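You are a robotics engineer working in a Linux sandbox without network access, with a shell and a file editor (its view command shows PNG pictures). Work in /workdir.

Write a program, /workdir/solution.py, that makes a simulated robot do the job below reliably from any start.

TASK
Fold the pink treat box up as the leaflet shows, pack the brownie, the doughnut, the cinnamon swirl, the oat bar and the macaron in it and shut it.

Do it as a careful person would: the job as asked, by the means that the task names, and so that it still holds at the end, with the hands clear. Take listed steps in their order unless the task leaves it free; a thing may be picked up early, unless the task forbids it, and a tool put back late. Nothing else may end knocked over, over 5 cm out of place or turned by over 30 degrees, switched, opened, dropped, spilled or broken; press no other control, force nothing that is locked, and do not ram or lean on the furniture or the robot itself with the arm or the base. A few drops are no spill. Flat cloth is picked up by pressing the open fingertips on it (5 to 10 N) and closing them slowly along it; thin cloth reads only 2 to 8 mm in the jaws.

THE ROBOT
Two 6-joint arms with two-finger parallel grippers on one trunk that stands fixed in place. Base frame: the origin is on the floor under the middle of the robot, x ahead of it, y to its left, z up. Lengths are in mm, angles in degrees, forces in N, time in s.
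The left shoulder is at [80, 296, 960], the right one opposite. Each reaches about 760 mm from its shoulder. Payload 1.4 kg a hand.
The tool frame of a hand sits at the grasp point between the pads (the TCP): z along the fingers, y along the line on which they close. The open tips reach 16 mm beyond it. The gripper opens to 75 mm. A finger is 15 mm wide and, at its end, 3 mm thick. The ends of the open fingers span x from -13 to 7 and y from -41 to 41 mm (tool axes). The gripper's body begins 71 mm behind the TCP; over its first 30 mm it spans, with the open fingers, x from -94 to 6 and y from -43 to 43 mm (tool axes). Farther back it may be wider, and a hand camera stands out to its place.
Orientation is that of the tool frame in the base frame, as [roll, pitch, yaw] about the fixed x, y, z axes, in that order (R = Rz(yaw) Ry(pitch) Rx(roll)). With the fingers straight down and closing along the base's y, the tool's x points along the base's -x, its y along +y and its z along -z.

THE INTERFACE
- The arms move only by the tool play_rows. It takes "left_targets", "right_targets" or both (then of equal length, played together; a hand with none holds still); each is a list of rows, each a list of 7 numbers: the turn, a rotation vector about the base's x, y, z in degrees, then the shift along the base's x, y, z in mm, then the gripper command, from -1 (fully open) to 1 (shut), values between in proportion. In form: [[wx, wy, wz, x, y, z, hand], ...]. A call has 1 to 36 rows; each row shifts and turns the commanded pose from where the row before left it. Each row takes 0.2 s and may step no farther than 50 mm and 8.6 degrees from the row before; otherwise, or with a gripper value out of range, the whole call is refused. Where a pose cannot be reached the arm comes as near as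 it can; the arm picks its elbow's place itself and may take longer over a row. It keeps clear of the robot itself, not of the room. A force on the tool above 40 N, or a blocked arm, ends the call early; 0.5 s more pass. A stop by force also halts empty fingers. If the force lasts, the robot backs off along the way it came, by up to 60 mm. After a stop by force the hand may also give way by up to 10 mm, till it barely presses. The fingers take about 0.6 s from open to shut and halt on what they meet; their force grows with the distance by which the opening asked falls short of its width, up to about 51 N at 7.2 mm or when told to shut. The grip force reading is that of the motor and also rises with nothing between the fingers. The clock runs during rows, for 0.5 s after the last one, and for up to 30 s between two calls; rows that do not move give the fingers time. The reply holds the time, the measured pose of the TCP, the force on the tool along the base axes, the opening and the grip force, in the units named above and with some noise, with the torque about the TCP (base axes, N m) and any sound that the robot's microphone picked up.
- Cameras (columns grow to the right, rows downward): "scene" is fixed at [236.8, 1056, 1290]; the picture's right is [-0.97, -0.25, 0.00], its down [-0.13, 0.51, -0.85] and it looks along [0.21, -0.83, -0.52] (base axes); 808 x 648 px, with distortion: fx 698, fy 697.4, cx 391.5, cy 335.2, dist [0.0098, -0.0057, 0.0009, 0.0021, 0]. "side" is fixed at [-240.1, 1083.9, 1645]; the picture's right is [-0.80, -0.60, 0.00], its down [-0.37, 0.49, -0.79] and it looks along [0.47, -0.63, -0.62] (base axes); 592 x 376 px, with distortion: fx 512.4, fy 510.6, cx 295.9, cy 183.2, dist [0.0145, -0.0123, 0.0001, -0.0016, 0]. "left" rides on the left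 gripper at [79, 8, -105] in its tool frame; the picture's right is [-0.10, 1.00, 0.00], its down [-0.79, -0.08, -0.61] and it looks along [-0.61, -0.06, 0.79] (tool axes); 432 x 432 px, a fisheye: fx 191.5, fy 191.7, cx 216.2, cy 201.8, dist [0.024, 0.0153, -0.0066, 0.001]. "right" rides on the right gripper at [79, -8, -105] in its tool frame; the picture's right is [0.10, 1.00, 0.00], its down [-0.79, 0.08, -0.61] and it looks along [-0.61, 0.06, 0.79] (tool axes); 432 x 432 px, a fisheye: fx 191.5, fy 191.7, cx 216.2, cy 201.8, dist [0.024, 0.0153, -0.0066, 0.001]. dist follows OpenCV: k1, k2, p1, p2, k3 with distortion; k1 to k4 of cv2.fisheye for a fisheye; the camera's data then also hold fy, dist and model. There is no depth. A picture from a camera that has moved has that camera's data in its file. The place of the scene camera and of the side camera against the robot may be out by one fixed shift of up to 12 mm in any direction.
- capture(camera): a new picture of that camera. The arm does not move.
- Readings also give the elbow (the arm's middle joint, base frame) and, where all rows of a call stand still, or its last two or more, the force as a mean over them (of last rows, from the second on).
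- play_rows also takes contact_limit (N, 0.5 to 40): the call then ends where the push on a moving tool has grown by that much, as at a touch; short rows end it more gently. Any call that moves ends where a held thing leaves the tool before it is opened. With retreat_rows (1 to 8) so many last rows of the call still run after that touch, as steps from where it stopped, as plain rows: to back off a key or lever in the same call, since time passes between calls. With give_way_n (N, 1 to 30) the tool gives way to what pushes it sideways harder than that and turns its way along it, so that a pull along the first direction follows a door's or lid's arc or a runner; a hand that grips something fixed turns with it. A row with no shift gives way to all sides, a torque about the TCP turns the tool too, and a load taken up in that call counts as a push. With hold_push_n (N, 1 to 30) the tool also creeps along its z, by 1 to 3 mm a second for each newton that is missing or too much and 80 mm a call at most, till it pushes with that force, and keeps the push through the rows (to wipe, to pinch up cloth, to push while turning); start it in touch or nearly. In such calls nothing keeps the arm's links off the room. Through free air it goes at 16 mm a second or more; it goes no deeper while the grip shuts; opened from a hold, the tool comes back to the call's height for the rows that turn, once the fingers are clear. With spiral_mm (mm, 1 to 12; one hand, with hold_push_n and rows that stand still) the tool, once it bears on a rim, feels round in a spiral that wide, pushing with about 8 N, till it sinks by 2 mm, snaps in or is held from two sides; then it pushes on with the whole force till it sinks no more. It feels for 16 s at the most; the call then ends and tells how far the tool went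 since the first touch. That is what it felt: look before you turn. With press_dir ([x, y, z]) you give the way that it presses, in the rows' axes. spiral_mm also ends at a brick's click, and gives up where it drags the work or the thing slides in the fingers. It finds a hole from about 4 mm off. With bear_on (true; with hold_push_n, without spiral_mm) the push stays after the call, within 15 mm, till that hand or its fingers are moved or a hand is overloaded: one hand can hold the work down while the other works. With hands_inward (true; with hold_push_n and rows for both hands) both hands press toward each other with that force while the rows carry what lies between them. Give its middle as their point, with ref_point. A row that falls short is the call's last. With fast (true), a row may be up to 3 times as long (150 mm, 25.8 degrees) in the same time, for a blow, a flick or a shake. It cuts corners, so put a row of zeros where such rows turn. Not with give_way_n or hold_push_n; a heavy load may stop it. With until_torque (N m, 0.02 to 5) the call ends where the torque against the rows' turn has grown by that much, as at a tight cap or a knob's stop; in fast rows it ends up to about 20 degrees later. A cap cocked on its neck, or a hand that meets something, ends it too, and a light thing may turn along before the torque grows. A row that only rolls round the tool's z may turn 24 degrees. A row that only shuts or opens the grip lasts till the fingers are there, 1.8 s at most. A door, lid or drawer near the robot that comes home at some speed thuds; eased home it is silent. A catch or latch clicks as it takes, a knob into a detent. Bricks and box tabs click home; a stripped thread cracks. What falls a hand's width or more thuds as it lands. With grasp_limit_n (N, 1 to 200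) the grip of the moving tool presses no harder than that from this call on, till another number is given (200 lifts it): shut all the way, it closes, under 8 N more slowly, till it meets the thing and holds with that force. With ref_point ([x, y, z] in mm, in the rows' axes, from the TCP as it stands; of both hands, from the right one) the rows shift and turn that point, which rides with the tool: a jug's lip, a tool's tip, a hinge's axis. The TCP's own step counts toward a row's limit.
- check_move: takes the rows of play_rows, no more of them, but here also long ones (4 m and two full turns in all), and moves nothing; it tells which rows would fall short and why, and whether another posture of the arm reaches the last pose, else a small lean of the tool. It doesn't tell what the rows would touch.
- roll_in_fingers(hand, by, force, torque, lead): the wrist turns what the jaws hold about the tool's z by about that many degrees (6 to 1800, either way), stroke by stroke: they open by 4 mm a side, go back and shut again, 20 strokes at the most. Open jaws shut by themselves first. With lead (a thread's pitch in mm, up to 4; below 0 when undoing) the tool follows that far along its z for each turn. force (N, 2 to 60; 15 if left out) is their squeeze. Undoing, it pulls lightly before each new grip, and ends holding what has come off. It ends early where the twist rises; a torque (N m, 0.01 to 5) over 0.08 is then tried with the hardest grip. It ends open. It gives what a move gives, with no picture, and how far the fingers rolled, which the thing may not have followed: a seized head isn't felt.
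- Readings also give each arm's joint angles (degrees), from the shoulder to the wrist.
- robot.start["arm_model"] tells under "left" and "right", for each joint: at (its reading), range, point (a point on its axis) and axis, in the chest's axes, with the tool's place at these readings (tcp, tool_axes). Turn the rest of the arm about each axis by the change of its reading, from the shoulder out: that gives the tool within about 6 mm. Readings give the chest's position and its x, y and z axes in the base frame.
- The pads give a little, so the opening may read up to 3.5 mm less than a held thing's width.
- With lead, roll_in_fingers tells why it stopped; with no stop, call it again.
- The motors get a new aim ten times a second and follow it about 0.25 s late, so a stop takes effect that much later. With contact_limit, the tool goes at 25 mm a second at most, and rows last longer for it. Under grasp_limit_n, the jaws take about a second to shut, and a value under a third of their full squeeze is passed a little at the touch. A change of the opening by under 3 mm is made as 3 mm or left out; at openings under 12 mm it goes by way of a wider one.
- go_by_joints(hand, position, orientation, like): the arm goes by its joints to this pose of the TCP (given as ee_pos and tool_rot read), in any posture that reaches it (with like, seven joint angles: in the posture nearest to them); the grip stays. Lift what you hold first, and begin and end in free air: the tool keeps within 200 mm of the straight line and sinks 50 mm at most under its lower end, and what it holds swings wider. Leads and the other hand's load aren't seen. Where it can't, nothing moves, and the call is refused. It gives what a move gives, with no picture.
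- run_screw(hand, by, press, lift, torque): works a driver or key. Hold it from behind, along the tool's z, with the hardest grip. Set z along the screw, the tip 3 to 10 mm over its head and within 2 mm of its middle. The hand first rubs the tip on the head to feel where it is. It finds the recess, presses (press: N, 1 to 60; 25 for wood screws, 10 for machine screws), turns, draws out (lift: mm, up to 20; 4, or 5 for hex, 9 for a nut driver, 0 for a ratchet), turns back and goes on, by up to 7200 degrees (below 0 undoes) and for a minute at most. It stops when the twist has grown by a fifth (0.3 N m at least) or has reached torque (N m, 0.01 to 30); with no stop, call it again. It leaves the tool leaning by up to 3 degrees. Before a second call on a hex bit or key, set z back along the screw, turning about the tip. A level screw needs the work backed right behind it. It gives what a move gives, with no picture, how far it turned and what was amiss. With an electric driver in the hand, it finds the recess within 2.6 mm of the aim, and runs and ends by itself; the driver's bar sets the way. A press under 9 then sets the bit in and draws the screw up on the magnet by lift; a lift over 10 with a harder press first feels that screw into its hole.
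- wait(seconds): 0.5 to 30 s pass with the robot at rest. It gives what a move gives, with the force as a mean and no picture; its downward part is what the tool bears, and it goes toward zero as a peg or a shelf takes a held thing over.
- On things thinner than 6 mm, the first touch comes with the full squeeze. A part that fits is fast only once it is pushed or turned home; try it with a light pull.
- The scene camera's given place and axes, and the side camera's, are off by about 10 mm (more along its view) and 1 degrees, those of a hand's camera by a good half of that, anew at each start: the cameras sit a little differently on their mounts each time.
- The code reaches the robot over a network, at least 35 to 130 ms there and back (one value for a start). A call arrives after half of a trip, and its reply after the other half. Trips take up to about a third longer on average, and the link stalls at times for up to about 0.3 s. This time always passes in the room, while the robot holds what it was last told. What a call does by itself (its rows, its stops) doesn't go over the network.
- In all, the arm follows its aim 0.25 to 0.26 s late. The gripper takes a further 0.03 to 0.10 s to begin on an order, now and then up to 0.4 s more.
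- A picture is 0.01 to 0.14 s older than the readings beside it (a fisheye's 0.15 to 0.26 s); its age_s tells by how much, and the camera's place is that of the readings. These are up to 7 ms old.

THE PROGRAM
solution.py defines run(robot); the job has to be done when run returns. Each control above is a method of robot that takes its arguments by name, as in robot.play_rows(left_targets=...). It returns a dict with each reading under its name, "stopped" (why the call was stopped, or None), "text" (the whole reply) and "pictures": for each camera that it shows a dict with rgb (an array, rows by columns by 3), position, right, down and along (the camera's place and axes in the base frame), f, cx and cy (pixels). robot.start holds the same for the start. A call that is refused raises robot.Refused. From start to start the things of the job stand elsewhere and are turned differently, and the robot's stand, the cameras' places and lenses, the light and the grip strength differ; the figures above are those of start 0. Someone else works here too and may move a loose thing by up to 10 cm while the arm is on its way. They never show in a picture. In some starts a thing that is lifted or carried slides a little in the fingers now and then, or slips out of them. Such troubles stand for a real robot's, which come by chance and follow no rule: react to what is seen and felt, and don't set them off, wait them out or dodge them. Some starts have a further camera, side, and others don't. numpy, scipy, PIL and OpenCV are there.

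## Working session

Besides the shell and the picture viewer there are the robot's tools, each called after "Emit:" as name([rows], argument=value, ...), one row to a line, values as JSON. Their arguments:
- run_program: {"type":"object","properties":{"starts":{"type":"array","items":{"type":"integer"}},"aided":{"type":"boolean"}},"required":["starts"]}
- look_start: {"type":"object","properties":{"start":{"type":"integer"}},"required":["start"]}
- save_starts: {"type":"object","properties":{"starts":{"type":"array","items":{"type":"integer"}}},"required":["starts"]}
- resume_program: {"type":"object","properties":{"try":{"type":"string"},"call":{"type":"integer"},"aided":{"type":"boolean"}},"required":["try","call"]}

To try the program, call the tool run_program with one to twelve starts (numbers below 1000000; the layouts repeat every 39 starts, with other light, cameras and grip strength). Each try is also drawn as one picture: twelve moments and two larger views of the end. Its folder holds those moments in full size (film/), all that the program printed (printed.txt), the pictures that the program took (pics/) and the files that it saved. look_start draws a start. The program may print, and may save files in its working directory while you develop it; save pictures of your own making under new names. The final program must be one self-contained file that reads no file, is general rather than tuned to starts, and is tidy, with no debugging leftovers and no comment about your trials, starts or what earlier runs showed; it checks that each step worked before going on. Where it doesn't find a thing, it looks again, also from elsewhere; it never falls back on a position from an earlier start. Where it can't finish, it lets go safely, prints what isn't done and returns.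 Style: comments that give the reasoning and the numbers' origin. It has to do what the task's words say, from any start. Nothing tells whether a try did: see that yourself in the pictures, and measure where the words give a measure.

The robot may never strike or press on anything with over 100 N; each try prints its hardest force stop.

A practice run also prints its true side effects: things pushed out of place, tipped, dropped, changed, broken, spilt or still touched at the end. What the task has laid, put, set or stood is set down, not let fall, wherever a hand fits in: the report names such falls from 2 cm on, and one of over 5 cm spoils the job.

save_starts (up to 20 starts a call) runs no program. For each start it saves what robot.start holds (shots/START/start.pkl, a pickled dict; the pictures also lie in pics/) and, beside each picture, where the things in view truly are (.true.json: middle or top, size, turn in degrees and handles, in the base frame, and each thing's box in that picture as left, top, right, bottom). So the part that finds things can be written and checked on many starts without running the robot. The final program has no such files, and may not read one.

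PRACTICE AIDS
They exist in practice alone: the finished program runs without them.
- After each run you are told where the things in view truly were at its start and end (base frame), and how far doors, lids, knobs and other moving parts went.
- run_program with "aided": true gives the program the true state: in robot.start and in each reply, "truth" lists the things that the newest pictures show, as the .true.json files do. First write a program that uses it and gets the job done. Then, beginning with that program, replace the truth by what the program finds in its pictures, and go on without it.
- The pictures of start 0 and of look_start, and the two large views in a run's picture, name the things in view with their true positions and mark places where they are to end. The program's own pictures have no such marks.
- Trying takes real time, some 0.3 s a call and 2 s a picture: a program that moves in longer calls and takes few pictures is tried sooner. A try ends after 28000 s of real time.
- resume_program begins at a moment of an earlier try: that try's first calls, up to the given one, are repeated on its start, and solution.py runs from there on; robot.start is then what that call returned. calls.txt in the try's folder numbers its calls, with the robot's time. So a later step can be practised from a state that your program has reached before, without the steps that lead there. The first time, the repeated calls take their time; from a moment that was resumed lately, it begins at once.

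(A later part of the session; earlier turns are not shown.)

```bash
cd /workdir && cat src/7_walls.py src/9_job.py
```

```text
# ---------------------------------------------------------------- the front and back walls

CANTS = (0, 5, 10, 15, 20, 25, 30, 35)
THREE_LAYERS = (6, 12)              # the double wall with an ear in it reads 8.2 mm in the jaws


def pin_base(box, arm):
    """Hold the box down in the middle of its base, with the hand leaning toward the lid."""
    def spot(z):
        return box.pose @ tool_at(hanging(0, 25, -90), (5, 15, z))

    box.approach(arm, lambda: spot(60), 0, 115)
    arm.follow([(spot(8), 0)] + [(loaded(arm.side, spot(CARD - 0.2 * press), -press * EZ), 0)
                                 for press in np.linspace(0, 18, 5)], pace=12)


def on_inner_wall(front, inner, r=38):
    """(u, z) of a point r along the inner wall, from the two walls' angles to the table."""
    return 60 * polar(front) + r * polar(inner) + (0, CARD / 2)


def raise_front_wall(box, arm):
    """Reach under the inner wall's raised edge and swing the front wall up."""
    hinge = Hinge(box, arm, (-10, -79), -90, [(-15, 122, 7), (-35, -20, 90)], CANTS)
    tip = hinge.inner(0) - 3 * EX
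    low = 6 + 10 * sin(hinge.cant)
    hinge.approach(-15, 122, 45, tip, 0)
    box.expect({"front wall": (48, 0, 70), "inner wall": (25, 0, 60)})
    arm.follow([(hinge.at(*spot, tip), 0) for spot in
                ((-15, 121, low), (-30, 101, low), (-35, 92, 22), (-35, 68, 32))], pace=10)
    arc = [r * polar(a) for a, r in ((35, 74), (45, 74), (55, 75), (65, 82), (75, 88), (85, 91),
                                     (95, 91), (105, 88), (112, 85))]
    arm.follow([(hinge.at(-35, *p, tip), 0) for p in arc])
    arm.link.wait(3)
    back = [on_inner_wall(*angles) for angles in ((80, 128), (65, 104), (50, 80), (35, 50))]
    arm.follow([(hinge.at(-35, *p, tip), 0) for p in back + [(95, 75)]], pace=15)
    box.look(arm)


def roll_inner_wall(hinge):
    """Push the inner wall up, over the ears and down, and pinch it against the front wall."""
    box, arm = hinge.box, hinge.arm
    front, bend = box.angles["front wall"], box.angles["wall top"] + box.angles["inner wall"]

    def pushing(lean, front, inner, gap, force):
        """The inner fingertip pushing square on the inner wall."""
        return hinge.at(lean, *on_inner_wall(front, inner), hinge.inner(gap), -force * cos(inner),
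                        force * sin(inner)), gap

    if bend < 70:
        hinge.approach(-35, *(on_inner_wall(front, front + bend) + 22 * polar(front + bend - 90)),
                       hinge.inner(0), 0, 115)
        # The creases are alike, so the inner wall bends about half as far as the front wall.  The
        # jaws open on the way, so that the outer finger comes down outside.
        way = [pushing(lean, f, f + max(bend, b), gap, force) for lean, f, b, gap, force in (
            (-35, front, 0, 0, 0), (-35, 60, 35, 0, 1), (-35, 70, 40, 0, 1.5), (-30, 80, 50, 0, 2),
            (-20, 87, 63, 20, 2), (-10, 88, 84, 60, 4), (0, 88, 102, 70, 6)) if f >= front]
    else:
        # Rolled once before, it lies too flat for that: the outer finger raises the front wall.
        outer = hinge.outer(41)
        hinge.approach(-40, *(48 * polar(front) + (22, 0)), outer, 41, 115)
        way = [(hinge.at(lean, *(48 * polar(f) + (2, 0)), outer), 41)
               for lean, f in ((-40, front), (-40, 70), (-30, 82), (-15, 90))]
        way.append(pushing(0, 90, 200, 41, 6))
    # What the walls spring back to if they have to be let go.
    box.expect({"front wall": (51, 25, 92), "wall top": (28, 5, 40), "inner wall": (74, 15, 95)})
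    arm.follow(way, pace=6, twirl=4)
    for _ in range(12):                             # the creases yield slowly
        u, z = hinge.where(hinge.inner(arm.gap))
        inner = 180 + bearing((-u - 2, 60 - z))
        if inner > 242:
            break
        u, z = (-2, 60) + 38 * polar(inner + 2)
        gap = min(70, 25 - u)
        force = (box.pose @ hinge.frame)[:3, :3] @ (-8 * sin(inner), 0, 20 * cos(inner))
        arm.move(loaded(arm.side, hinge.at(0, u, z, hinge.inner(gap)), force, hinge.inner(gap)),
                 gap, rows=10, pace=6, twirl=4)
    if inner < 235:
        raise Stopped("the inner wall does not go down")
    for z, gap in ((22, 28), (17, 18), (17, 8), (17, 0)):
        arm.move(hinge.at(0, min(-3, 3 - gap / 2), z), gap, rows=6, pace=6, twirl=4)
    arm.check_grip("double wall", *THREE_LAYERS)
    # Enough to keep the tabs over their slots against the creases' 9 N, and no more.
    arm.move(hinge.at(0, -3, 19), rows=3, squeeze=16)


def let_front_wall_go(hinge):
    """Leave along the inner wall's arc, since it springs open unless its tabs are in."""
    hinge.arm.follow([(hinge.at(0, *spot, hinge.inner(gap)), gap) for *spot, gap in (
        (-13, 22, 20), (-20, 26, 36), (-30, 35, 60), (-38, 55, OPEN), (-32, 75, OPEN),
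        (-20, 95, OPEN), (-10, 125, OPEN))], pace=12, squeeze=200)


def press_wall_top(box, arm, x, y, holder=None):
    """Press the rolled front wall down, so that its tabs go into the slots of the base.

    The hand that holds it, at the hinge holder, helps.  Tells whether the fingers stayed on top."""
    def spot(z, lean):
        return box.pose @ tool_at(turn(EY, lean[0]) @ hanging(-90, lean[1], -90), (x, y, z), PAD)

    def pressing(press):
        return loaded(arm.side, spot(60 - press / 4, lean), -press * EZ, PAD), 0

    # Away from the other hand as far as it can, and else upright.
    lean = max(itertools.product(np.linspace(x / 5, 0, 4), (0, 6, 12, 18)),
               key=lambda lean: min(5, margin(arm.side, spot(78, lean))))
    box.approach(arm, lambda: spot(78, lean), 0, 85)
    press = 20
    arm.follow([pressing(p) for p in np.linspace(0, press, 14)], pace=8)
    for helping in (5, 10, 15, 18, 18):
        on_top = apply(arm.now, PAD)[2] > TABLE + 45
        if on_top:
            press = arm.trim(press, 31)             # the tabs go home at about 29 N
            arm.follow([pressing(press)] * 6, pace=3, twirl=1)
            if holder:
                holder.arm.move(holder.at(0, -3, 19, press=helping), rows=3, pace=4, twirl=2)
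    if holder:
        holder.arm.move(holder.at(0, *holder.where(TIP), press=3), pace=6, twirl=3)
    arm.follow([pressing(press / 2), pressing(0)] * int(on_top) + [(spot(85, lean), 0)], pace=10)
    return on_top


def crease_back_wall(box, arm):
    """Tip the box up by its front wall: the table holds the lid, so the back wall's hinge bends."""
    top = 72

    def held(angle, height=14):
        return angle, *(154.7 * polar(angle) + (height - CARD / 2) * polar(angle + 90)
                        + (0, CARD / 2))

    hinge = Hinge(box, arm, (-55, 79), -90, [held(a) for a in np.linspace(0, top, 7)], CANTS)
    hinge.approach(*held(0, 75), TIP, 35, 85)
    arm.follow([(hinge.at(*held(0)), gap) for gap in (35, 0)], squeeze=40)
    arm.check_grip("front wall", *THREE_LAYERS)
    arm.follow([(hinge.at(*held(angle)), 0) for angle in np.linspace(0, top, 17)])
    arm.link.wait(4)
    arm.follow([(hinge.at(*held(angle)), 0) for angle in np.linspace(top, 0, 15)]
               + [(hinge.at(*held(0, height)), 35) for height in (14, 14, 14, 85)])
    box.angles["back wall"] = 28


# -------------------------------------------------------------------------------- the job

# Calibration poses: how far from the arm's foot they are centred, then for each the hand's
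# (yaw, lean, toward) and the fingertips' (ahead, left, height).  They spread all joint angles.
LOOKS = {
    "left": (340, [(0, 0, 0, -20, 30, 150), (80, 0, 0, 0, -40, 110), (80, 30, 0, 60, 20, 80),
                   (0, 30, 90, 0, 100, 80), (0, 30, -90, 20, -70, 80), (-70, 20, 180, -20, 50, 90),
                   (-85, 25, 0, 90, 60, 80), (-85, 0, 0, 40, 20, 50)]),
    "right": (420, [(0, 0, 0, 0, -60, 130), (50, 0, 0, 20, -70, 110), (45, 25, -55, 60, -90, 90),
                    (0, 25, 0, 100, -40, 110), (0, 35, 0, 140, 10, 75), (-40, 30, -30, 90, -20, 75),
                    (-50, 25, 70, 50, 10, 90), (-50, 0, 0, 20, 20, 80)])}


class Job:
    """The steps of the job.  Each one raises Stopped unless it is seen to have worked."""

    def __init__(self, robot):
        self.link = Link(robot)
        self.left, self.right = Arm(self.link, "left"), Arm(self.link, "right")
        self.box = self.room = None

    def calibrate(self, arm, box_sigma):
        centre, looks = LOOKS[arm.side]
        azimuth = bearing(self.box.pose[:3, 3] - MOUNT[arm.side])
        frame, shots = planar(*MOUNT[arm.side][:2], azimuth, TABLE) @ shift(centre, 0, 0), []
        arm.anchor()
        for yaw, lean, toward, *spot in looks:
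            options = [frame @ tool_at(hanging(k * yaw, k * lean, toward), spot)
                       for k in (1, 0.85, 0.7, 0.5)]
            arm.travel(max(options, key=lambda T: min(5, margin(arm.side, T))), OPEN)
            self.link.wait(0.5)
            shots.append((self.link.capture(arm.side), arm.read))
        arm.calibration, self.box.pose = calibrate(arm.side, shots, self.box.pose,
                                                   self.box.angles, box_sigma)
        return [view for view, _ in shots]

    def survey(self):
        cameras = list(self.link.robot.start["pictures"])
        place = find_blank([self.link.capture(camera) for camera in cameras])
        if place is None:
            raise Stopped("the blank is not in sight")
        self.box = Box(self.link, place)
        views = self.calibrate(self.left, (40, 40, 5))
        self.left.park()
        views += [self.box.register(camera) for camera in cameras if camera not in MOUNT]
        self.room = Room(views + [self.left.view(), self.right.view()], self.box.pose)

    def draw_near(self):
        """Slide the box under a fingertip until the left hand can work on its right side."""
        arm, box = self.left, self.box

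        def ease(place):
            return Flap(Box(self.link, planar(*place, TABLE)), arm, "right side").ease

        for _ in range(4):
            if ease(box.place) > 1:
                return
            places = [box.place + (x, y, 0) for x in range(-180, 61, 20) for y in range(-80, 161, 20)
                      if box.place[0] + x > self.room.edge + 75]
            cost = self.room.crowding(places, box.angles) + norm(places - box.place) / 15
            goal = places[np.argmin(cost - [3 * ease(place) for place in places])]
            upright = hanging(bearing(box.pose[:3, 3] - MOUNT["left"]))
            R = arm.above(tool_at(upright, apply(box.pose, (0, 30, 0))), 60)[:3, :3]

            def spot(place, z):
                return tool_at(R, apply(planar(*place, TABLE), (0, 30, z)))

            box.approach(arm, lambda: spot(box.place, 60), 0)
            # 10 N of pressure; the table's friction then takes about 5.5 N to overcome.
            force = vec(*5.5 * polar(bearing(goal - box.place)), -10)
            route = self.room.route(box.place, goal, box.angles)
            arm.follow([(spot(box.place, 8), 0)]
                       + [(loaded("left", spot(box.place, 1), force * EZ), 0)] * 3
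                       + [(loaded("left", spot(place, 1), force), 0) for place in route], pace=10)
            arm.follow([(shift(0, 0, z) @ arm.now, 0) for z in (0, 5, 70)])
            box.pose = planar(*goal, TABLE)
            box.look(arm)
        raise Stopped("the blank does not slide")

    def bring(self, least_y, tolerance=(15, 25, 8)):
        """Move the box to its working place by its right side, unless it is there."""
        arm, box = self.left, self.box
        goal = self.room.place(box.angles, least_y)
        for _ in range(3):
            if (np.abs(box.place - goal) < tolerance).all():
                return
            self.draw_near()
            hinge = Hinge(box, arm, (96.5, 0), 0, [(0, 0, 30), (0, 0, 70)])
            hinge.way_round = max((1, -1), key=lambda way: min(
                margin("left", planar(*place, TABLE) @ tool_at(hanging(90 * way), (96.5, 0, 30)))
                for place in (box.place, goal)))
            u = 40 * cos(box.angles["right side"])
            hinge.approach(0, u, 70, TIP, 40, 115)
            arm.follow([(hinge.at(0, u, 32), 40), (hinge.at(0, 0, 32), 0)], squeeze=25)
            arm.check_grip("right side", *ONE_LAYER)
            grip = inv(box.pose) @ hinge.at(0, 0, 32)
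            arm.follow([(planar(*place, TABLE) @ grip, 0)
                        for place in self.room.route(box.place, goal, box.angles)])
            box.pose = planar(*goal, TABLE)
            arm.follow([(hinge.at(0, u, z), 40) for z in (32, 32, 32, 75)], squeeze=200)
            box.look(arm)
        raise Stopped("the box does not come to its working place")

    def fold_side(self, name):
        if name == "right side":
            self.draw_near()
        else:
            self.bring(190)
        Flap(self.box, self.left, name).fold(136, 6)
        self.box.check(name, 65)

    def calibrate_right(self):
        self.bring(190)
        self.left.park()
        self.calibrate(self.right, (0.5, 0.5, 0.1))
        self.right.park()

    def lift_inner_wall(self):
        self.bring(190)
        Flap(self.box, self.left, "inner wall").lift()

    def fold_ear(self, name):
        self.bring(190, (20, 30, 10))
        fold_ear(self.box, self.left, name)
        self.box.check(name, 60)

    def raise_front(self):
        if self.box.angles["inner wall"] < 12:
            self.lift_inner_wall()
        self.bring(190, (25, 30, 12))
        pin_base(self.box, self.left)
        raise_front_wall(self.box, self.right)
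        self.right.park()
        self.left.move(shift(0, 15, 90) @ self.left.now)
        self.box.check("front wall", 25)

    def lock_front(self):
        box, left, right = self.box, self.left, self.right
        self.bring(140)
        pin_base(box, left)
        hinge = Hinge(box, right, (-55, -79), -90, [(-35, 70, 80), (0, 0, 60), (0, 0, 17)], CANTS[3:])
        square = {name: 90 for name in PANELS if name.endswith(("side", "ear", "front wall"))}
        self.link.sounds, sprung = "", None
        try:
            roll_inner_wall(hinge)
            sprung = box.angles, box.ranges
            box.angles, box.ranges = {**box.angles, **square, "wall top": 55, "inner wall": 121}, {}
            left.follow([(shift(*box.pose[:3, :3] @ away) @ left.now, 0)
                         for away in ((0, 0, 8), (0, 25, 80), (65, 25, 80))])
            for y in (-75, -78, -72, -75):
                if press_wall_top(box, left, 70, y, hinge) and "click" in self.link.sounds:
                    break
        finally:
            if sprung and "click" not in self.link.sounds:
                box.angles, box.ranges = sprung
            left.follow([(left.above(shift(0, y, 0) @ left.now, 100), 0) for y in (10, 130)])
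            if hinge.where(TIP)[1] < 45:
                let_front_wall_go(hinge)
        right.park()
        if "click" not in self.link.sounds:
            raise Stopped("the tabs have not clicked")
        box.angles.update({"wall top": 88, "inner wall": 92})

    def fold_lid_part(self, name):
        self.bring(140, (20, 40, 10))
        flap = Flap(self.box, self.left, name)
        if name == "flap":
            # Left at about 55 degrees, it keeps clear of the wings, and is tucked in later.
            flap.fold(108, 0)
            self.box.check(name, 35)
        else:
            flap.fold(125, 2)
            flap.flatten(160 if name == "right wing" else 150)
            self.box.check(name, 72)

    def raise_back(self):
        self.bring(140, (20, 40, 10))
        crease_back_wall(self.box, self.left)
        press_wall_top(self.box, self.left, 0, -76)   # each grip on it eases the tabs out a little

    def steps(self):
        """(what is done, method, arguments), in order."""
        return [("find the blank", self.survey),
                ("fold the right side", self.fold_side, "right side"),
                ("calibrate the right arm", self.calibrate_right),
                ("fold the left side", self.fold_side, "left side"),
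                ("lift the inner wall's edge", self.lift_inner_wall),
                *((f"fold the {where} ear", self.fold_ear, f"{where} ear")
                  for where in ("right front", "left front", "left back", "right back")),
                ("raise the front wall", self.raise_front),
                ("lock the front wall", self.lock_front),
                *((f"fold the lid's {name}", self.fold_lid_part, name)
                  for name in ("flap", "right wing", "left wing")),
                ("raise the back wall", self.raise_back)]

    def clear_hands(self):
        for action in (Arm.withdraw, Arm.park):
            for arm in sorted((self.left, self.right), key=lambda a: -a.now[2, 3]):
                try:
                    action(arm)
                except Stopped as why:
                    print(why)

    def attempt(self, what, method, *arguments):
        for _ in range(4):
            try:
                return method(*arguments)
            except Stopped as why:
                print(f"{what}: {why}")
                self.clear_hands()
                if self.room:
                    self.box.search()
        raise Failed(what)


def run(robot):
    job = Job(robot)
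    steps = job.steps()
    for i, step in enumerate(steps):
        try:
            job.attempt(*step)
        except Failed:
            print("Not done:", ", ".join(what for what, *_ in steps[i:]))
            return
    print("The box is folded, packed and shut.")
```

```bash
cd /workdir && cat dev/pack.py; cat dev/hook.py; cat tools/lib.py; cat tools/build.py
```

```text
from fold3 import *
TREATS={'cinnamon swirl':((27,),22,(52,38)),'doughnut':((26,),23,(-53,38)),'macaron':((21.5,),24,(-1,44)),'oat bar':((37.5,20),22,(34,-22)),'brownie':((25,25),28,(-45,-22))}
PAD=V(-3,0,6)
def finger_points(g):
    P=[(x,s*(g/2+t),16-h) for h in range(0,81,8) for s in (1,-1) for t in (0,np.interp(h,[0,26,45,70],[3,7,13,22])) for x in np.linspace(7,-np.interp(h,[0,25,45,60,70],[12,26,42,62,94]),5)]
    return np.array(P+[(x,y,-71) for x in (-94,-44,6) for y in (-43,0,43)]+[(x,y,-85) for x in (60,95) for y in (-25,25)])
def solid(P,half,height):
    d=np.c_[np.hypot(P[:,0],P[:,1])-half[0] if len(half)==1 else np.abs(P[:,:2])-half,P[:,2]-height]
    return (np.linalg.norm(np.maximum(d,0),axis=1)+np.minimum(d.max(1),0)).min()
def rim(P):
    d=np.c_[np.minimum(95-np.abs(P[:,0]),72.5-np.abs(P[:,1]-1.7)),P[:,2]-57]
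    return (np.linalg.norm(np.maximum(d,0),axis=1)+np.minimum(d.max(1),0)).min()
def plan(n,S,B):
    half,hg,slot=TREATS[n]; w=2*half[-1]; step={1:15,2:90 if half[0]==half[-1] else 180}[len(half)]
    others=[(inv(S[k]),*TREATS[k][:2]) for k in S if k!=n]; best=None
    for h in MOUNT:
        for lean in (-8,0,12,22,30,38,46):
            g=at(ori(0,lean,0),(0,0,3.5+10*(cd(lean)+abs(sd(lean)))),PAD); out=[]
            for base,F,box in ((S[n],finger_points(min(75,w+20)),0),(B@pose(p=(*slot,3)),finger_points(w+7),1)):
                c=[]
                for yaw in range(0,360,step):
                    T=base@pose(turn(EZ,yaw))@g; m=min(ik(h,pose(p=(0,0,z))@T)[1] for z in (0,70))
                    if m<2 or min(body(h,T),body(h,up(T,70)))<3: continue
                    P=app(T,F); cl=min([solid(app(I,P),a,z) for I,a,z in others]+[rim(app(inv(B),P))+3 if box else 99])
                    c.append((min(cl,10)+min(m,12)/3,cl,m,T))
                if c: out.append(max(c,key=lambda x:x[0]))
            if len(out)==2:
                s=min(out[0][0],out[1][0])-abs(lean-22)/10-3*(h==L)
                if best is None or s>best[0]: best=(s,h,lean,*out)
    return best
def up(T,z): return pose(p=(0,0,z))@T
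HOME={L:at(ori(0),(300,430,960)),R:at(ori(0),(300,-400,930))}
def pack(b):
    last=L; travel(b,HOME[R],75,R,130)
    for n,(half,hg,slot) in TREATS.items():
        b.cap('scene'); b.B=b.box()
        S={k:pose(turn(EZ,b.truth[k]['yaw']),np.array(b.truth[k]['centre'])-(0,0,TREATS[k][1]/2)) for k in TREATS}
        if S[n][2,3]<748: continue
        s,h,lean,(_,c0,m0,A),(_,c1,m1,Z)=plan(n,S,b.B); w=2*half[-1]; g=min(75,w+20); log('==',n,h,lean,V(c0,m0,c1,m1))
        if h!=last: travel(b,HOME[last],75,last,130); last=h
        travel(b,up(A,65),g,h,85); b.cap(h)
        way(b,[(up(A,15),g),(A,g),(A,g)],h,step=15); way(b,[(A,0)]*6,h,grasp_limit_n=4); b.say('grip',h,S[n],PAD)
        way(b,[(up(A,60),0)],h,step=15); b.cap(h)
        q0,q1=(ik(h,T)[0] for T in (up(A,60),up(Z,68))); p0,p1=(app(T,PAD) for T in (up(A,60),up(Z,68))); k=np.linspace(0,1,int(max(abs(q1-q0).max()/7,np.linalg.norm(p1-p0)/30))+2)
        way(b,[(at(fk(h,q0+(q1-q0)*t)[0][:3,:3],p0+(p1-p0)*t,PAD),0) for t in k],h,step=35,dstep=8.4); b.say('over',h,b.B,PAD)
        Z=inv(b.B)@Z; relocate(b,h); Z=b.B@Z
        way(b,[(up(Z,z),0) for z in (68,12,5,0,-1)],h,step=15); b.say('down',h,b.B,PAD)
        way(b,[(Z,w+7)]*3+[(pose(p=-30*Z[:3,2]*0+(0,0,75))@Z,w+7)],h,step=15); b.cap(h)
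        log(n,app(inv(b.box()),b.truth[n]['centre']),b.truth[n]['yaw'])
    if last==R: travel(b,HOME[R],75,R,130)
def tip(b,top=72):
    best=[]
    for X in (-55,):
      for s in (1,-1):
        for c in (0,10,20,30,40):
            H=Hinge(b,-90,(X,79),s); T=H.T(0,154.7,28,TIP,c); A=b.B@H.h@pose(p=(0,0,1.5))
            best.append((min(15,*[ik(L,A@pose(turn(EY,-a))@inv(A)@T)[1] for a in np.linspace(0,top,7)])-c/20,X,s,c))
    m,X,s,c=max(best); log('== tip',m,X,s,c); H=Hinge(b,-90,(X,79),s)
    def T(a,z=14): A=b.B@H.h@pose(p=(0,0,1.5)); return A@pose(turn(EY,-a))@inv(A)@H.T(0,154.7,z,TIP,c)
    travel(b,T(0,75),35,L,85); relocate(b)
    way(b,[(T(0),35)]+[(T(0),0)]*5,grasp_limit_n=40); H.say('grip')
    for A in np.linspace(0,top,15).reshape(3,5): way(b,[(T(a),0) for a in A]); H.say(f'tip {A[-1]:.0f}')
    b.cap('scene'); b.take(b.robot.wait(seconds=4))
    way(b,[(T(a),0) for a in np.linspace(top,0,15)]+[(T(0),35)]*3+[(T(0,80),35)]); H.say('rest'); b.cap('scene')

def shut(b):
    H=hinge(b,90,(0,79),[(-20,150,70),(-20,10,180),(25,-30,150),(0,-130,56)]); A=angles(b); log('== shut')
    def corner(bw,lid): return V(0,1.5)+53.2*e2(bw)+149.3*e2(bw+lid)+1.5*e2(bw+lid-90)
    def T(bw,lid,phi,d,off=0): return H.T(phi,*(corner(bw,lid)-d*e2(phi+90)+(np.interp(d,[0,26,45,70],[3,7,13,22])+off)*e2(phi)),TIP)
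    bw=A['BW']; travel(b,T(bw,0,-15,40,15),0,L,190); relocate(b)
    for X in np.linspace(0,1,12).reshape(3,4): way(b,[(T(bw+(90-bw)*k,0,-15,40-22*k),0) for k in X],step=15); H.say('raise')
    b.cap('scene')
    way(b,[(T(90,0,phi,18),0) for phi in np.linspace(-15,25,7)]); H.say('wedge')
    for X in np.linspace(0,1,12).reshape(4,3): way(b,[(T(90,45*k,25,18+30*k),0) for k in X],step=15); H.say('break'); b.cap(L)
    b.cap('scene')
    for lid in (50,55,60,65,70,75,80,85,90,92):
        k=(lid-45)/45; way(b,[(H.T(25-25*k,*(V(0,54.7)+(100+25*k)*e2(90+lid)+3*e2(lid)),TIP),0)],step=8); H.say(f'lid {lid}')
        if b.r['left_ft_force'][2]>12: break
    b.cap('scene'); b.cap(L); b.take(b.robot.wait(seconds=3))
    b.by(L,(0,0,15)); H.say('up'); b.by(L,(0,0,60)); H.say('up'); b.cap('scene'); b.cap(L)

def body(h,T):
    c=app(T,V(79,0,-105)); P=app(T,[(x,y,-60) for x in (0,-85) for y in (-55,55)])
    return min(np.hypot(max(0,c[0]-158),max(0,c[2]-832))-36,np.hypot(*(c-MOUNT[h])[:2])-95,(P[:,0]-178+.6*np.maximum(0,P[:,2]-875)).min())
def shut(b):
    M=ori(90,45,90); p=V(-12,0,16); S=lambda d,z: b.B@at(M,(0,-80.5-d,z),p)
    travel(b,S(15,40),60,R,90); relocate(b,R); way(b,[(S(0,35),60)],R)
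    H=hinge(b,90,(0,79),[(-20,150,70),(-40,10,160),(-40,0,100),(0,-130,56)]); A=angles(b); log('== shut')
    def T(bw,phi,d,off=0): return H.T(phi,*(V(0,1.5)+202.5*e2(bw)+1.5*e2(bw-90)-d*e2(phi+90)+(np.interp(d,[0,26,45,70],[3,7,13,22])+off)*e2(phi)),TIP)
    def U(lid,r,phi,off=0): return H.T(phi,*(V(0,54.7)+r*e2(90+lid)+(3+off)*e2(lid)),TIP)
    bw=A['BW']; travel(b,T(bw,-20,40,40),0,L,165); relocate(b)
    way(b,[(T(bw+(75-bw)*k,-20-20*k,40-10*k),0) for k in np.linspace(0,1,10)]+[(U(0,115,-40),0)],step=20); H.say('raise')
    way(b,[(U(x,115-x,-40),0) for x in (5,10,15,20,25,30)]); H.say('break'); b.cap(L)
    way(b,[(U(15,r,-40),0) for r in (80,60,40)],step=12); H.say('low'); relocate(b); b.cap('scene')
    for lid,r in ((25,40),(35,40),(45,42),(55,46),(65,52),(72,60),(78,70),(84,80),(90,90)):
        way(b,[(U(lid,r,-40+lid*.3,-2),0)],step=8); H.say(f'lid {lid}'); b.cap(L)
        if b.r['left_ft_force'][2]>12: break
    b.by(R,(0,-40,40)); travel(b,HOME[R],75,R,130)
    way(b,[(U(88,135,0),0)],step=10); H.say('front')
    for f in (4,8,12,16): way(b,[(load(U(90,135,0),TIP,V(0,0,-f)),0)]*4); H.say(f'press {f}')
    b.cap('scene'); b.cap(L); b.take(b.robot.wait(seconds=3))
    way(b,[(U(84,135,0),0)],step=8); H.say('up'); b.by(L,(0,0,60)); H.say('up'); b.cap('scene'); b.cap(L)
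def reseat(b):
    H=hinge(b,-90,(0,-73),[(0,0,100),(0,0,55)])
    travel(b,H.T(0,0,75,TIP),0,L,85); relocate(b); H.say('reseat')
    for f in (0,12,24,32,32): way(b,[(H.P(0,0,58,TIP,f),0)]*7,step=8); H.say(f'f {f}')
    way(b,[(H.T(0,0,80,TIP),0)]); H.say('off')
def shut(b):
    M=ori(90,45,90); p=V(-12,0,16); S=lambda d,z: b.B@at(M,(0,-80.5-d,z),p)
    travel(b,S(15,40),60,R,90); relocate(b,R); way(b,[(S(0,35),60)],R); BR=b.B
    H=hinge(b,90,(0,79),[(-20,150,70),(-40,10,160),(-40,0,100),(0,-130,56)]); A=angles(b); log('== shut')
    def T(bw,phi,d,off=0): return H.T(phi,*(V(0,1.5)+202.5*e2(bw)+1.5*e2(bw-90)-d*e2(phi+90)+(np.interp(d,[0,26,45,70],[3,7,13,22])+off)*e2(phi)),TIP)
    def U(lid,r,phi,off=0): return H.T(phi,*(V(0,54.7)+r*e2(90+lid)+(3+off)*e2(lid)),TIP)
    bw=A['BW']; travel(b,T(bw,-20,40,40),0,L,165); relocate(b)
    way(b,[(T(bw+(75-bw)*k,-20-20*k,40-10*k),0) for k in np.linspace(0,1,10)]+[(U(0,115,-40),0)],step=20); H.say('raise')
    way(b,[(U(x,115-x,-40),0) for x in (5,10,15,20,25,30)]); H.say('break')
    way(b,[(U(15,r,-40),0) for r in (80,60,40)],step=12); H.say('low')
    way(b,[(U(lid,r,-40,-2),0) for lid,r in ((25,40),(35,40),(45,40),(52,40))],step=8); H.say('lid 52'); b.cap('scene')
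    BL=b.B; b.B=BR; F=Hinge(b,-90,(0,79),1,R); f2=lambda a:V(sd(a),cd(a))
    def fork(lid,fl,d=25,up=0,c=-20):
        k=V(-2,54.7)+147.8*f2(lid); a=k-25*f2(lid)+1.5*f2(lid-90); z=k+d*f2(lid+fl)+1.5*f2(lid+fl-90)
        g=np.linalg.norm(z-a); return F.T(np.degrees(np.arctan2(*(z-a)[::-1])),*(z+(0,up)),F.out(g)+V(-9,0,0),cant),g
    m,F.s,cant=max((min(20,*[ik(R,Hinge(b,-90,(0,79),s,R).T(phi,u,z,TIP,c))[1] for phi,u,z in ((5,120,165),(-35,140,70),(0,120,56))])-abs(c)/5,s,c) for s in (1,-1) for c in (0,10,20,30)); log(m,F.s,cant)
    b.by(R,(0,-60,60)); way(b,[(F.T(-10,220,150,TIP,cant),45),fork(52,54,up=25)],R); b.cap(R); b.cap('scene')
    way(b,[fork(x,54) for x in (52,56,60,64)],R,step=8); F.say('caught'); b.cap(R); b.cap('scene')
    b.B=BL; way(b,[(H.T(-40,20,85,TIP),0),(H.T(-15,12,30,TIP),0),(H.T(-15,6,30,TIP),0)]); H.say('stop'); b.B=BR
    for fl in ((60,67,74),(81,88,95),(102,109,116)): way(b,[fork(64,x) for x in fl],R,step=6); F.say(f'fl {fl[-1]}')
    b.cap(R); b.cap('scene')
    for lid,fl,d in ((68,113,25),(72,109,25),(76,104,23),(79,98,19),(81,94,16)): way(b,[fork(lid,fl,d)]*2,R,step=6); F.say(f'lid {lid}')
    b.cap(R); b.cap('scene')
    for lid,phi in ((81,-20),(82,0),(86,8),(89,8),(90.5,8)): way(b,[(F.T(phi,*(V(-2,56.2)+120*f2(lid)),F.pin(25)+V(-9,0,0),cant),25)]*2,R,step=6); F.say(f'home {lid}')
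    b.take(b.robot.wait(seconds=3)); b.by(R,(0,0,12)); F.say('up'); b.by(R,(0,0,70)); b.take(b.robot.wait(seconds=10)); b.cap(R); b.cap('scene'); F.say('end')
f2=lambda a:V(sd(a),cd(a))
def shut(b):
    H=hinge(b,90,(0,79),[(-20,150,70),(-40,10,160),(-40,0,100),(0,-130,56)]); A=angles(b); log('== shut')
    F=Hinge(b,-90,(0,79),1,R); cant=20; pr=V(-10,0,16)
    def T(bw,phi,d,off=0): return H.T(phi,*(V(0,1.5)+202.5*e2(bw)+1.5*e2(bw-90)-d*e2(phi+90)+(np.interp(d,[0,26,45,70],[3,7,13,22])+off)*e2(phi)),TIP)
    def U(lid,r,phi,f=0,t=0): return load(H.T(phi,*(V(0,54.7)+r*e2(90+lid)+3*e2(lid)),TIP),TIP,b.B[:3,:3]@V(0,*(-f*e2(lid)+t*e2(90+lid))))
    bw=A['BW']; travel(b,T(bw,-20,40,40),0,L,165); BL=b.B
    travel(b,F.T(-45,185,40,pr,cant),0,R,90); relocate(b,R); way(b,[(F.T(-45,160,35,pr,cant),0)],R); log(BL[:3,3],b.B[:3,3]); b.B=BL
    way(b,[(T(bw+(75-bw)*k,-20-20*k,40-10*k),0) for k in np.linspace(0,1,10)]+[(U(0,115,-40),0),(U(0,70,-40,1.5),0)],step=20); H.say('raise')
    b.B=b.B@pose(p=(0,-6,0))
    for X in np.linspace(5,60,12).reshape(4,3): way(b,[(U(x,70+x*.7,-40+x/6,2.5-x/50,.5),0) for x in X],step=12); H.say(f'lid {X[-1]:.0f}')
    b.cap('scene'); b.cap(R)
    way(b,[(U(60,r,-30,150/r),0) for r in np.linspace(110,35,8)],step=12); H.say('back'); BL=b.B
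    way(b,[(F.T(-45,215,45,pr,cant),0),(F.T(-45,215,100,pr,cant),0),(F.T(-40,180,130,pr,cant),0)],R); b.cap('scene'); relocate(b,R); BR=b.B; F.say('hover'); log(BR[:3,3])
    lam=60
    for i in range(3):
        e=66-angles(b)['LID']
        if abs(e)<2: break
        lam+=e*.8; b.B=BL; way(b,[(U(lam,35,-30,4.3),0)]*2); b.cap(R); H.say('trim')
    lid=angles(b)['LID']; b.B=BR
    def Q(lid,fl,d,f=0): return load(F.T(-40,*(V(-2,54.7)+147.8*f2(lid)+d*f2(lid+fl)+3*f2(lid+fl-90)),pr,cant),pr,b.B[:3,:3]@V(0,f*sd(lid+fl-90),-f*cd(lid+fl-90)),R)
    way(b,[(Q(lid,30,32),0)],R)
    for X in np.linspace(50,178-lid,12).reshape(4,3): way(b,[(Q(lid,x,32-(x-50)/8,(x-50)/14),0) for x in X],R,step=8); F.say(f'fl {X[-1]:.0f}')
    b.cap(R); b.cap('scene')
    for x in np.linspace(lid,79,5)[1:]:
        b.B=BR; q=Q(x,178-x,24-(x-lid)/3,4.3); b.B=BL
        b.tpath([{R:(q,1),L:(U(lam+x-lid,35,-30,7),1)}]*2,step=8); b.B=BR; F.say(f'in {x:.0f}')
    b.cap(R); b.cap('scene')
    way(b,[(F.T(-40,175,75,pr,cant),0),(F.T(-40,175,110,pr,cant),0)],R); F.say('out'); b.cap(R)
    b.by(L,(0,40,60)); F.say('left off'); b.cap('scene')
    for x in (70,80,85,88,90,91): way(b,[(F.T(-30,*(V(-2,57)+125*f2(x)),pr,cant),0)]*2,R,step=10); F.say(f'home {x}')
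    b.take(b.robot.wait(seconds=3)); b.by(R,(0,0,12)); F.say('up'); b.by(R,(0,0,70)); b.take(b.robot.wait(seconds=10)); b.cap(R); b.cap('scene'); F.say('end')
def tuck(b):
    H=hinge(b,90,(0,79),[(-20,150,70),(-40,10,160),(-40,0,100),(0,-130,56)]); F=Hinge(b,-90,(10,79),1,R); cant=28; pr=V(-10,0,16)
    def U(lid,r,phi,f=0,t=0): return load(H.T(phi,*(V(0,54.7)+r*e2(90+lid)+3*e2(lid)),TIP),TIP,b.B[:3,:3]@V(0,*(-f*e2(lid)+t*e2(90+lid))))
    def Q(phi,v,z,f=0): return load(F.T(phi,v,z,pr,cant),pr,b.B[:3,:3]@V(0,f,0),R)
    lid=angles(b)['LID']; v,z=V(0,54.7)+147.8*f2(lid)+44*f2(lid+54)
    way(b,[(Q(-10,v+30,z),0),(Q(5,v+15,z-12),0)],R); relocate(b,R)
    for k in np.linspace(0,1,7): way(b,[(Q(5-30*k,v+6+(141-v-6)*k,z-12+(63-z+12)*k**.7,3.5*k),0)],R,step=8); F.say(f'fl {k:.1f}')
    way(b,[(Q(-28,141,48,3.5),0)]*2,R,step=8); F.say('dip'); b.cap(R); b.cap('scene')
    for x,r in ((62,50),(64,65),(68,70),(72,72),(76,74),(80,76),(83,78)): way(b,[(U(x,r,-30,4),0)]*2,step=8); F.say(f'in {x}')
    b.cap(R); b.cap('scene')
    way(b,[(Q(-35,155,70,1),0),(Q(-35,190,110),0)],R,step=12); F.say('out'); b.cap(R)
    travel(b,HOME[R],0,R,130)
    for x,r in ((83,100),(85,120),(88,120),(90,120),(91,120)): way(b,[(U(x,r,-10,3),0)]*2,step=10); H.say(f'home {x}')
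    b.take(b.robot.wait(seconds=3)); b.by(L,(0,0,12)); H.say('up'); b.by(L,(0,0,70)); b.take(b.robot.wait(seconds=10)); b.cap(L); b.cap('scene'); H.say('end')


# ======================================================================= DEV ONLY (logging)
import sys, pickle, glob, os, traceback, time
np.set_printoptions(precision=0, suppress=True, linewidth=250)
SH = {n: ''.join(w[0] for w in n.split()).upper() for n in PANELS}; SH.update({'lid': 'LID', 'flap': 'FL'})
TN = {n: 'pink treat box ' + {'flap': 'lid flap', 'left wing': 'left lid wing', 'right wing': 'right lid wing'}.get(n, n) for n in PANELS}
class D: truth = {}; calls = 0; job = None; last = {}; views = []; t = 0
_print = print
def log(*a):
    with open('log.txt', 'a') as f: _print(f'{D.t:.0f}', *a, file=f)
def print(*a): log('PRINT', *a); _print(*a)
def f0(v, n=0): return ','.join(f'{x:.{n}f}' for x in v)
def tplace():
    b = D.truth.get('pink treat box'); return vec(*b['centre'][:2], b['yaw']) if b else None
def tstate():
    if not D.truth: return ''
    b = D.truth['pink treat box']; s = f"| {f0(tplace())}" + (f" z{b['centre'][2]:.0f}" if b['centre'][2] > 742.5 else '')
    for n in PANELS:
        a = D.truth.get(TN[n], {}).get('now')
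        if a is not None and abs(a - D.last.get(n, 0)) >= 2: s += f' {SH[n]}={a:.0f}'; D.last[n] = a
    return s
def caller():
    f = sys._getframe(2)
    while f.f_code.co_name in ('move', 'travel', 'approach', 'check_grip', '_follow', '_look', '<lambda>'): f = f.f_back
    return f'{f.f_code.co_name}+{f.f_lineno - f.f_code.co_firstlineno}'
_call = Link.call
def call(self, control, **kw):
    D.calls += 1; r = _call(self, control, **kw); D.t = r.get('time', D.t)
    D.truth.update({t['name']: t for t in r.get('truth') or []})
    for k, v in r.items():
        if not (k.startswith(('left_', 'right_', 'chest', 'stop')) or 'joints allow' in k or k in ('text', 'time', 'truth', 'pictures', 'arm_model', 'taken')): log('  !', k, ':', str(v)[:200])
    return r
Link.call = call
_fol = Arm.follow
def _follow(self, way, *a, **kw):
    try: _fol(self, way, *a, **kw)
    finally:
        B = D.job.box.pose if D.job.box else np.eye(4); tr = sys._getframe(1).f_code.co_name == 'travel'
        m = min(margin(self.side, T) for T, _ in way)
        log(('  t ' if tr else '  m ') + self.side[0], caller(), f'p{f0(apply(inv(B) @ self.now, TIP))} e{f0(B[:3, :3].T @ apply(self.now - way[-1][0], TIP))} F{f0(B[:3, :3].T @ self.reading("ft_force"))} g{self.gap:.1f}/{self.reading("gripper_force"):.0f}' + (f' m{m:.0f}' if m < 1 else ''), tstate())
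Arm.follow = _follow
_tr = View.track
def track(self, box, angles, ranges, *a):
    r = _tr(self, box, angles, ranges, *a); D.fit = (r[2], self.agreement(r[0], r[1]), r[0][2, 3] - TABLE)
    D.views.append(dict(t=D.t, png=cv2.imencode('.png', self.data['rgb'])[1], data={k: v for k, v in self.data.items() if k != 'rgb'}, pose=self.pose, box=box, angles=dict(angles), ranges=ranges, result=r, truth=dict(D.truth)))
    return r
View.track = track
_lk = Box.look
def _look(self, arm):
    d = -1; ranges = self.ranges
    try: d = _lk(self, arm); return d
    finally:
        log('  look', arm.side[0], caller(), f'#{len(D.views) - 1} d{d:.0f} n{D.fit[0]} a{D.fit[1]:.2f} z{D.fit[2]:.1f}', 'err ' + f0(self.place - tplace(), 1) if D.truth else f0(self.place),
            *[f"{SH[n]}={self.angles[n]:.0f}" + (f"({D.truth[TN[n]]['now']:.0f})" if TN[n] in D.truth else '') for n in ranges or {}])
Box.look = _look
def run(robot):
    job = D.job = Job(robot); first = 0; D.t = robot.start['time']
    D.truth.update({t['name']: t for t in robot.start.get('truth') or []})
    key = lambda r: np.r_[r['left_ee_pos'], r['right_ee_pos'], r['time'] / 20]
    if D.t > 1:
        S = min((pickle.load(open(f, 'rb')) for f in glob.glob(f'/workdir/runs/{RESUME}*/state*.pkl')), key=lambda S: norm(S['key'] - key(robot.start)))
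        first, D.calls, D.truth = S['i'], S['calls'], {**S['truth'], **D.truth} if D.truth else {}; job.box = Box(job.link, None); job.room = Room.__new__(Room); job.room.__dict__ = S['room']; job.box.__dict__.update(S['box'])
        for a in (job.left, job.right): x, job.link.commands[a.side], a.opening = S[a.side]; job.link.adrift = set(); a.calibration = Calibration(a.side, x)
        job.__dict__.update(S.get('extra', {}))
    try:
        for i, step in list(enumerate(job.steps()))[first:LAST]:
            if i:
                job.link.wait(0.5)
                pickle.dump(dict(i=i, calls=D.calls, truth=D.truth, key=key(job.link.readings), room=job.room.__dict__, box={k: v for k, v in job.box.__dict__.items() if k != 'link'},
                    extra={k: v for k, v in job.__dict__.items() if k not in ('link', 'left', 'right', 'box', 'room')},
                    **{a.side: (np.r_[a.calibration.offsets, a.calibration.foot, a.calibration.camera_error], job.link.commands[a.side], a.opening) for a in (job.left, job.right)}), open(f'state{i}.pkl', 'wb'))
            log(f'== {i} {step[0]} (call {D.calls})'); job.attempt(*step)
            log('DONE', step[0], *[f"{SH[n]}={D.truth[TN[n]]['now']:.0f}" for n in PANELS if TN[n] in D.truth and abs(D.truth[TN[n]]['now']) > 2], f0(job.box.place))
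        log('FINISHED')
    except Exception as e:
        log('FAIL', traceback.format_exc() if not isinstance(e, Failed) else e)
    pickle.dump(D.views, open('views.pkl', 'wb'))
import glob,pickle,json,sys,time
for f in sorted(glob.glob('/workdir/src/*.py')): exec(compile(open(f).read(),f,'exec'))
np.set_printoptions(precision=1,suppress=True,linewidth=200)
TN={n:'pink treat box '+{'flap':'lid flap','left wing':'left lid wing','right wing':'right lid wing'}.get(n,n) for n in PANELS}
def things(s):
    th={}
    for f in glob.glob(f'/workdir/shots/{s}/pics/*.true.json'):
        for t in json.load(open(f))['things']: th[t['name']]=t
    return th
def shot(s): return pickle.load(open(f'/workdir/shots/{s}/start.pkl','rb'))
def tbox(th): b=th['pink treat box']; return planar(*b['centre'][:2],b['yaw'],TABLE)
def tang(th): return {n:(th[TN[n]]['now'] if TN[n] in th and abs(th[TN[n]]['now'])>1.5 else 0.) for n in PANELS}
def xyw(T): return vec(T[0,3],T[1,3],yaw_of(T))
def overlay(v,box,ang,z=1):
    im=np.ascontiguousarray(v.data['rgb']).copy(); c,_=cv2.findContours(v.silhouette(box,ang),cv2.RETR_LIST,cv2.CHAIN_APPROX_NONE); cv2.drawContours(im,c,-1,(0,0,255),1); return im
def mont(f,ims,cols,w):
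    ims=[cv2.resize(i,(w,w*ims[0].shape[0]//ims[0].shape[1]),interpolation=cv2.INTER_AREA) for i in ims]; ims+=[ims[0]*0]*(-len(ims)%cols)
    cv2.imwrite(f,np.vstack([np.hstack(ims[i:i+cols]) for i in range(0,len(ims),cols)])[...,::-1])
def label(v): return np.uint8(np.dstack([v.pink,v.ground,v.pink*0])*255)
V=vec
CAL={1:{'left':V(-0.29, -0.16, 0.25, 0.0, 1.06, -0.98, -0.48, -0.03, 0.41, 5.33, -1.4, -4.26, 0.05, -0.11, -0.08),'right':V(0.9, -0.6, 0.63, -0.38, -1.52, 2.24, 3.49, -4.17, -3.51, 6.82, -5.03, -0.53, 0.03, 0.0, 0.17)},
4:{'left':V(-0.45, -0.1, -0.22, -1.3, 1.3, -1.71, -7.56, 0.64, -0.12, -1.03, -3.6, 0.42, 0.06, 0.11, 0.11),'right':V(-0.78, 1.54, -1.43, 2.51, -0.25, -2.42, 3.69, -0.45, -2.16, -7.26, -1.07, -1.26, -0.22, -0.33, -0.27)},
33:{'left':V(-0.17, -0.33, 0.2, 0.72, -0.9, 1.57, 3.13, 2.09, -1.7, 0.66, -3.6, -2.79, -0.41, -0.39, -0.11),'right':V(-1.2, 1.34, -0.68, 1.27, 1.47, -1.76, 5.58, -1.87, -3.85, -3.11, 6.03, -6.93, 1.12, 0.17, -0.03)}}
def oldview(p,k):
    v=View(p); h=p['cam']; x=CAL[k][h]; m=p['meas'][h]
    v.tool=shift(*x[6:9])@forward(h,joints(h,m)+x[:6]); v.pose=v.tool@shift(*x[9:12])@inv(m)@v.pose@pose(turn(x[12:15])); return v
def matches(v,B,A,z=1.5,reach=3):
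    im=cv2.resize(np.ascontiguousarray(v.data['rgb']),None,fx=z,fy=z,interpolation=cv2.INTER_CUBIC); pts,tg,n=v.match_outline(B,A,reach)
    for nm,T in v.faces(B,A):
        for u in v.project(apply(T,EDGES[nm][0][::2])): cv2.circle(im,tuple(np.int32(16*((u+.5)*z-.5))),8,(255,255,0),-1,cv2.LINE_AA,4)
    for u in tg: cv2.circle(im,tuple(np.int32(16*((u+.5)*z-.5))),20,(0,0,255),-1,cv2.LINE_AA,4)
    return im
def views(run): return pickle.load(open(glob.glob(f'/workdir/runs/{run}/views.pkl')[0],'rb'))
def mk(d):
    v=View({**d['data'],'rgb':cv2.imdecode(d['png'],1)}); v.pose=d['pose']; return v
"""build.py [final | LAST [RESUME-prefix]]"""
import glob,sys
s=''.join(open(f).read() for f in sorted(glob.glob('/workdir/src/*.py'))); a=sys.argv[1:]
if a!=['final']: s+=open('/workdir/dev/hook.py').read()+f"LAST={a[0] if a else 99}; RESUME={(a[1] if a[1:] else '')!r}\n"
open('/workdir/solution.py','w').write(s); compile(s,'solution.py','exec'); print(s.count('\n'),'lines; longest',max(map(len,s.split('# ====')[0].split('\n'))))
```

```bash
cd /workdir && ls runs | tail -30 | tr '\n' ' '; ls runs/091_start22; ls runs/091_start22/film; ls shots | wc -l; tools/lg 091_start22 | tail -30; grep -l "" runs/0[3-7]*/printed.txt | xargs grep -l "macaron" | tr '\n' ' '
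```

```text
067_start33 068_start33 069_start33 070_start33 071_start33 072_start33 073_start33 074_start33 075_start33 076_start33 077_start33 078_start33 079_start33 080_start33 081_start33 082_start33 083_start1 083_start4 084_start33 085_start33 086_start1 087_start33 088_start1 088_start22 088_start3 089_start1 089_start22 089_start3 090_start22 091_start22 calls.txt
film
film.png
log.txt
pics
printed.txt
solution.py
state10.pkl
state11.pkl
state12.pkl
state13.pkl
state14.pkl
views.pkl
00_566s.png
01_596s.png
02_628s.png
03_662s.png
04_697s.png
05_735s.png
06_776s.png
07_818s.png
08_862s.png
09_909s.png
10_961s.png
11_982s.png
40
## 091_start22
982 FINISHED
982 DONE raise the back wall RS=89 LS=89 RBE=88 LBE=86 RFE=90 LFE=90 FW=90 WT=88 IW=91 BW=27 RW=98 LW=95 FL=45 399,125,-3
```

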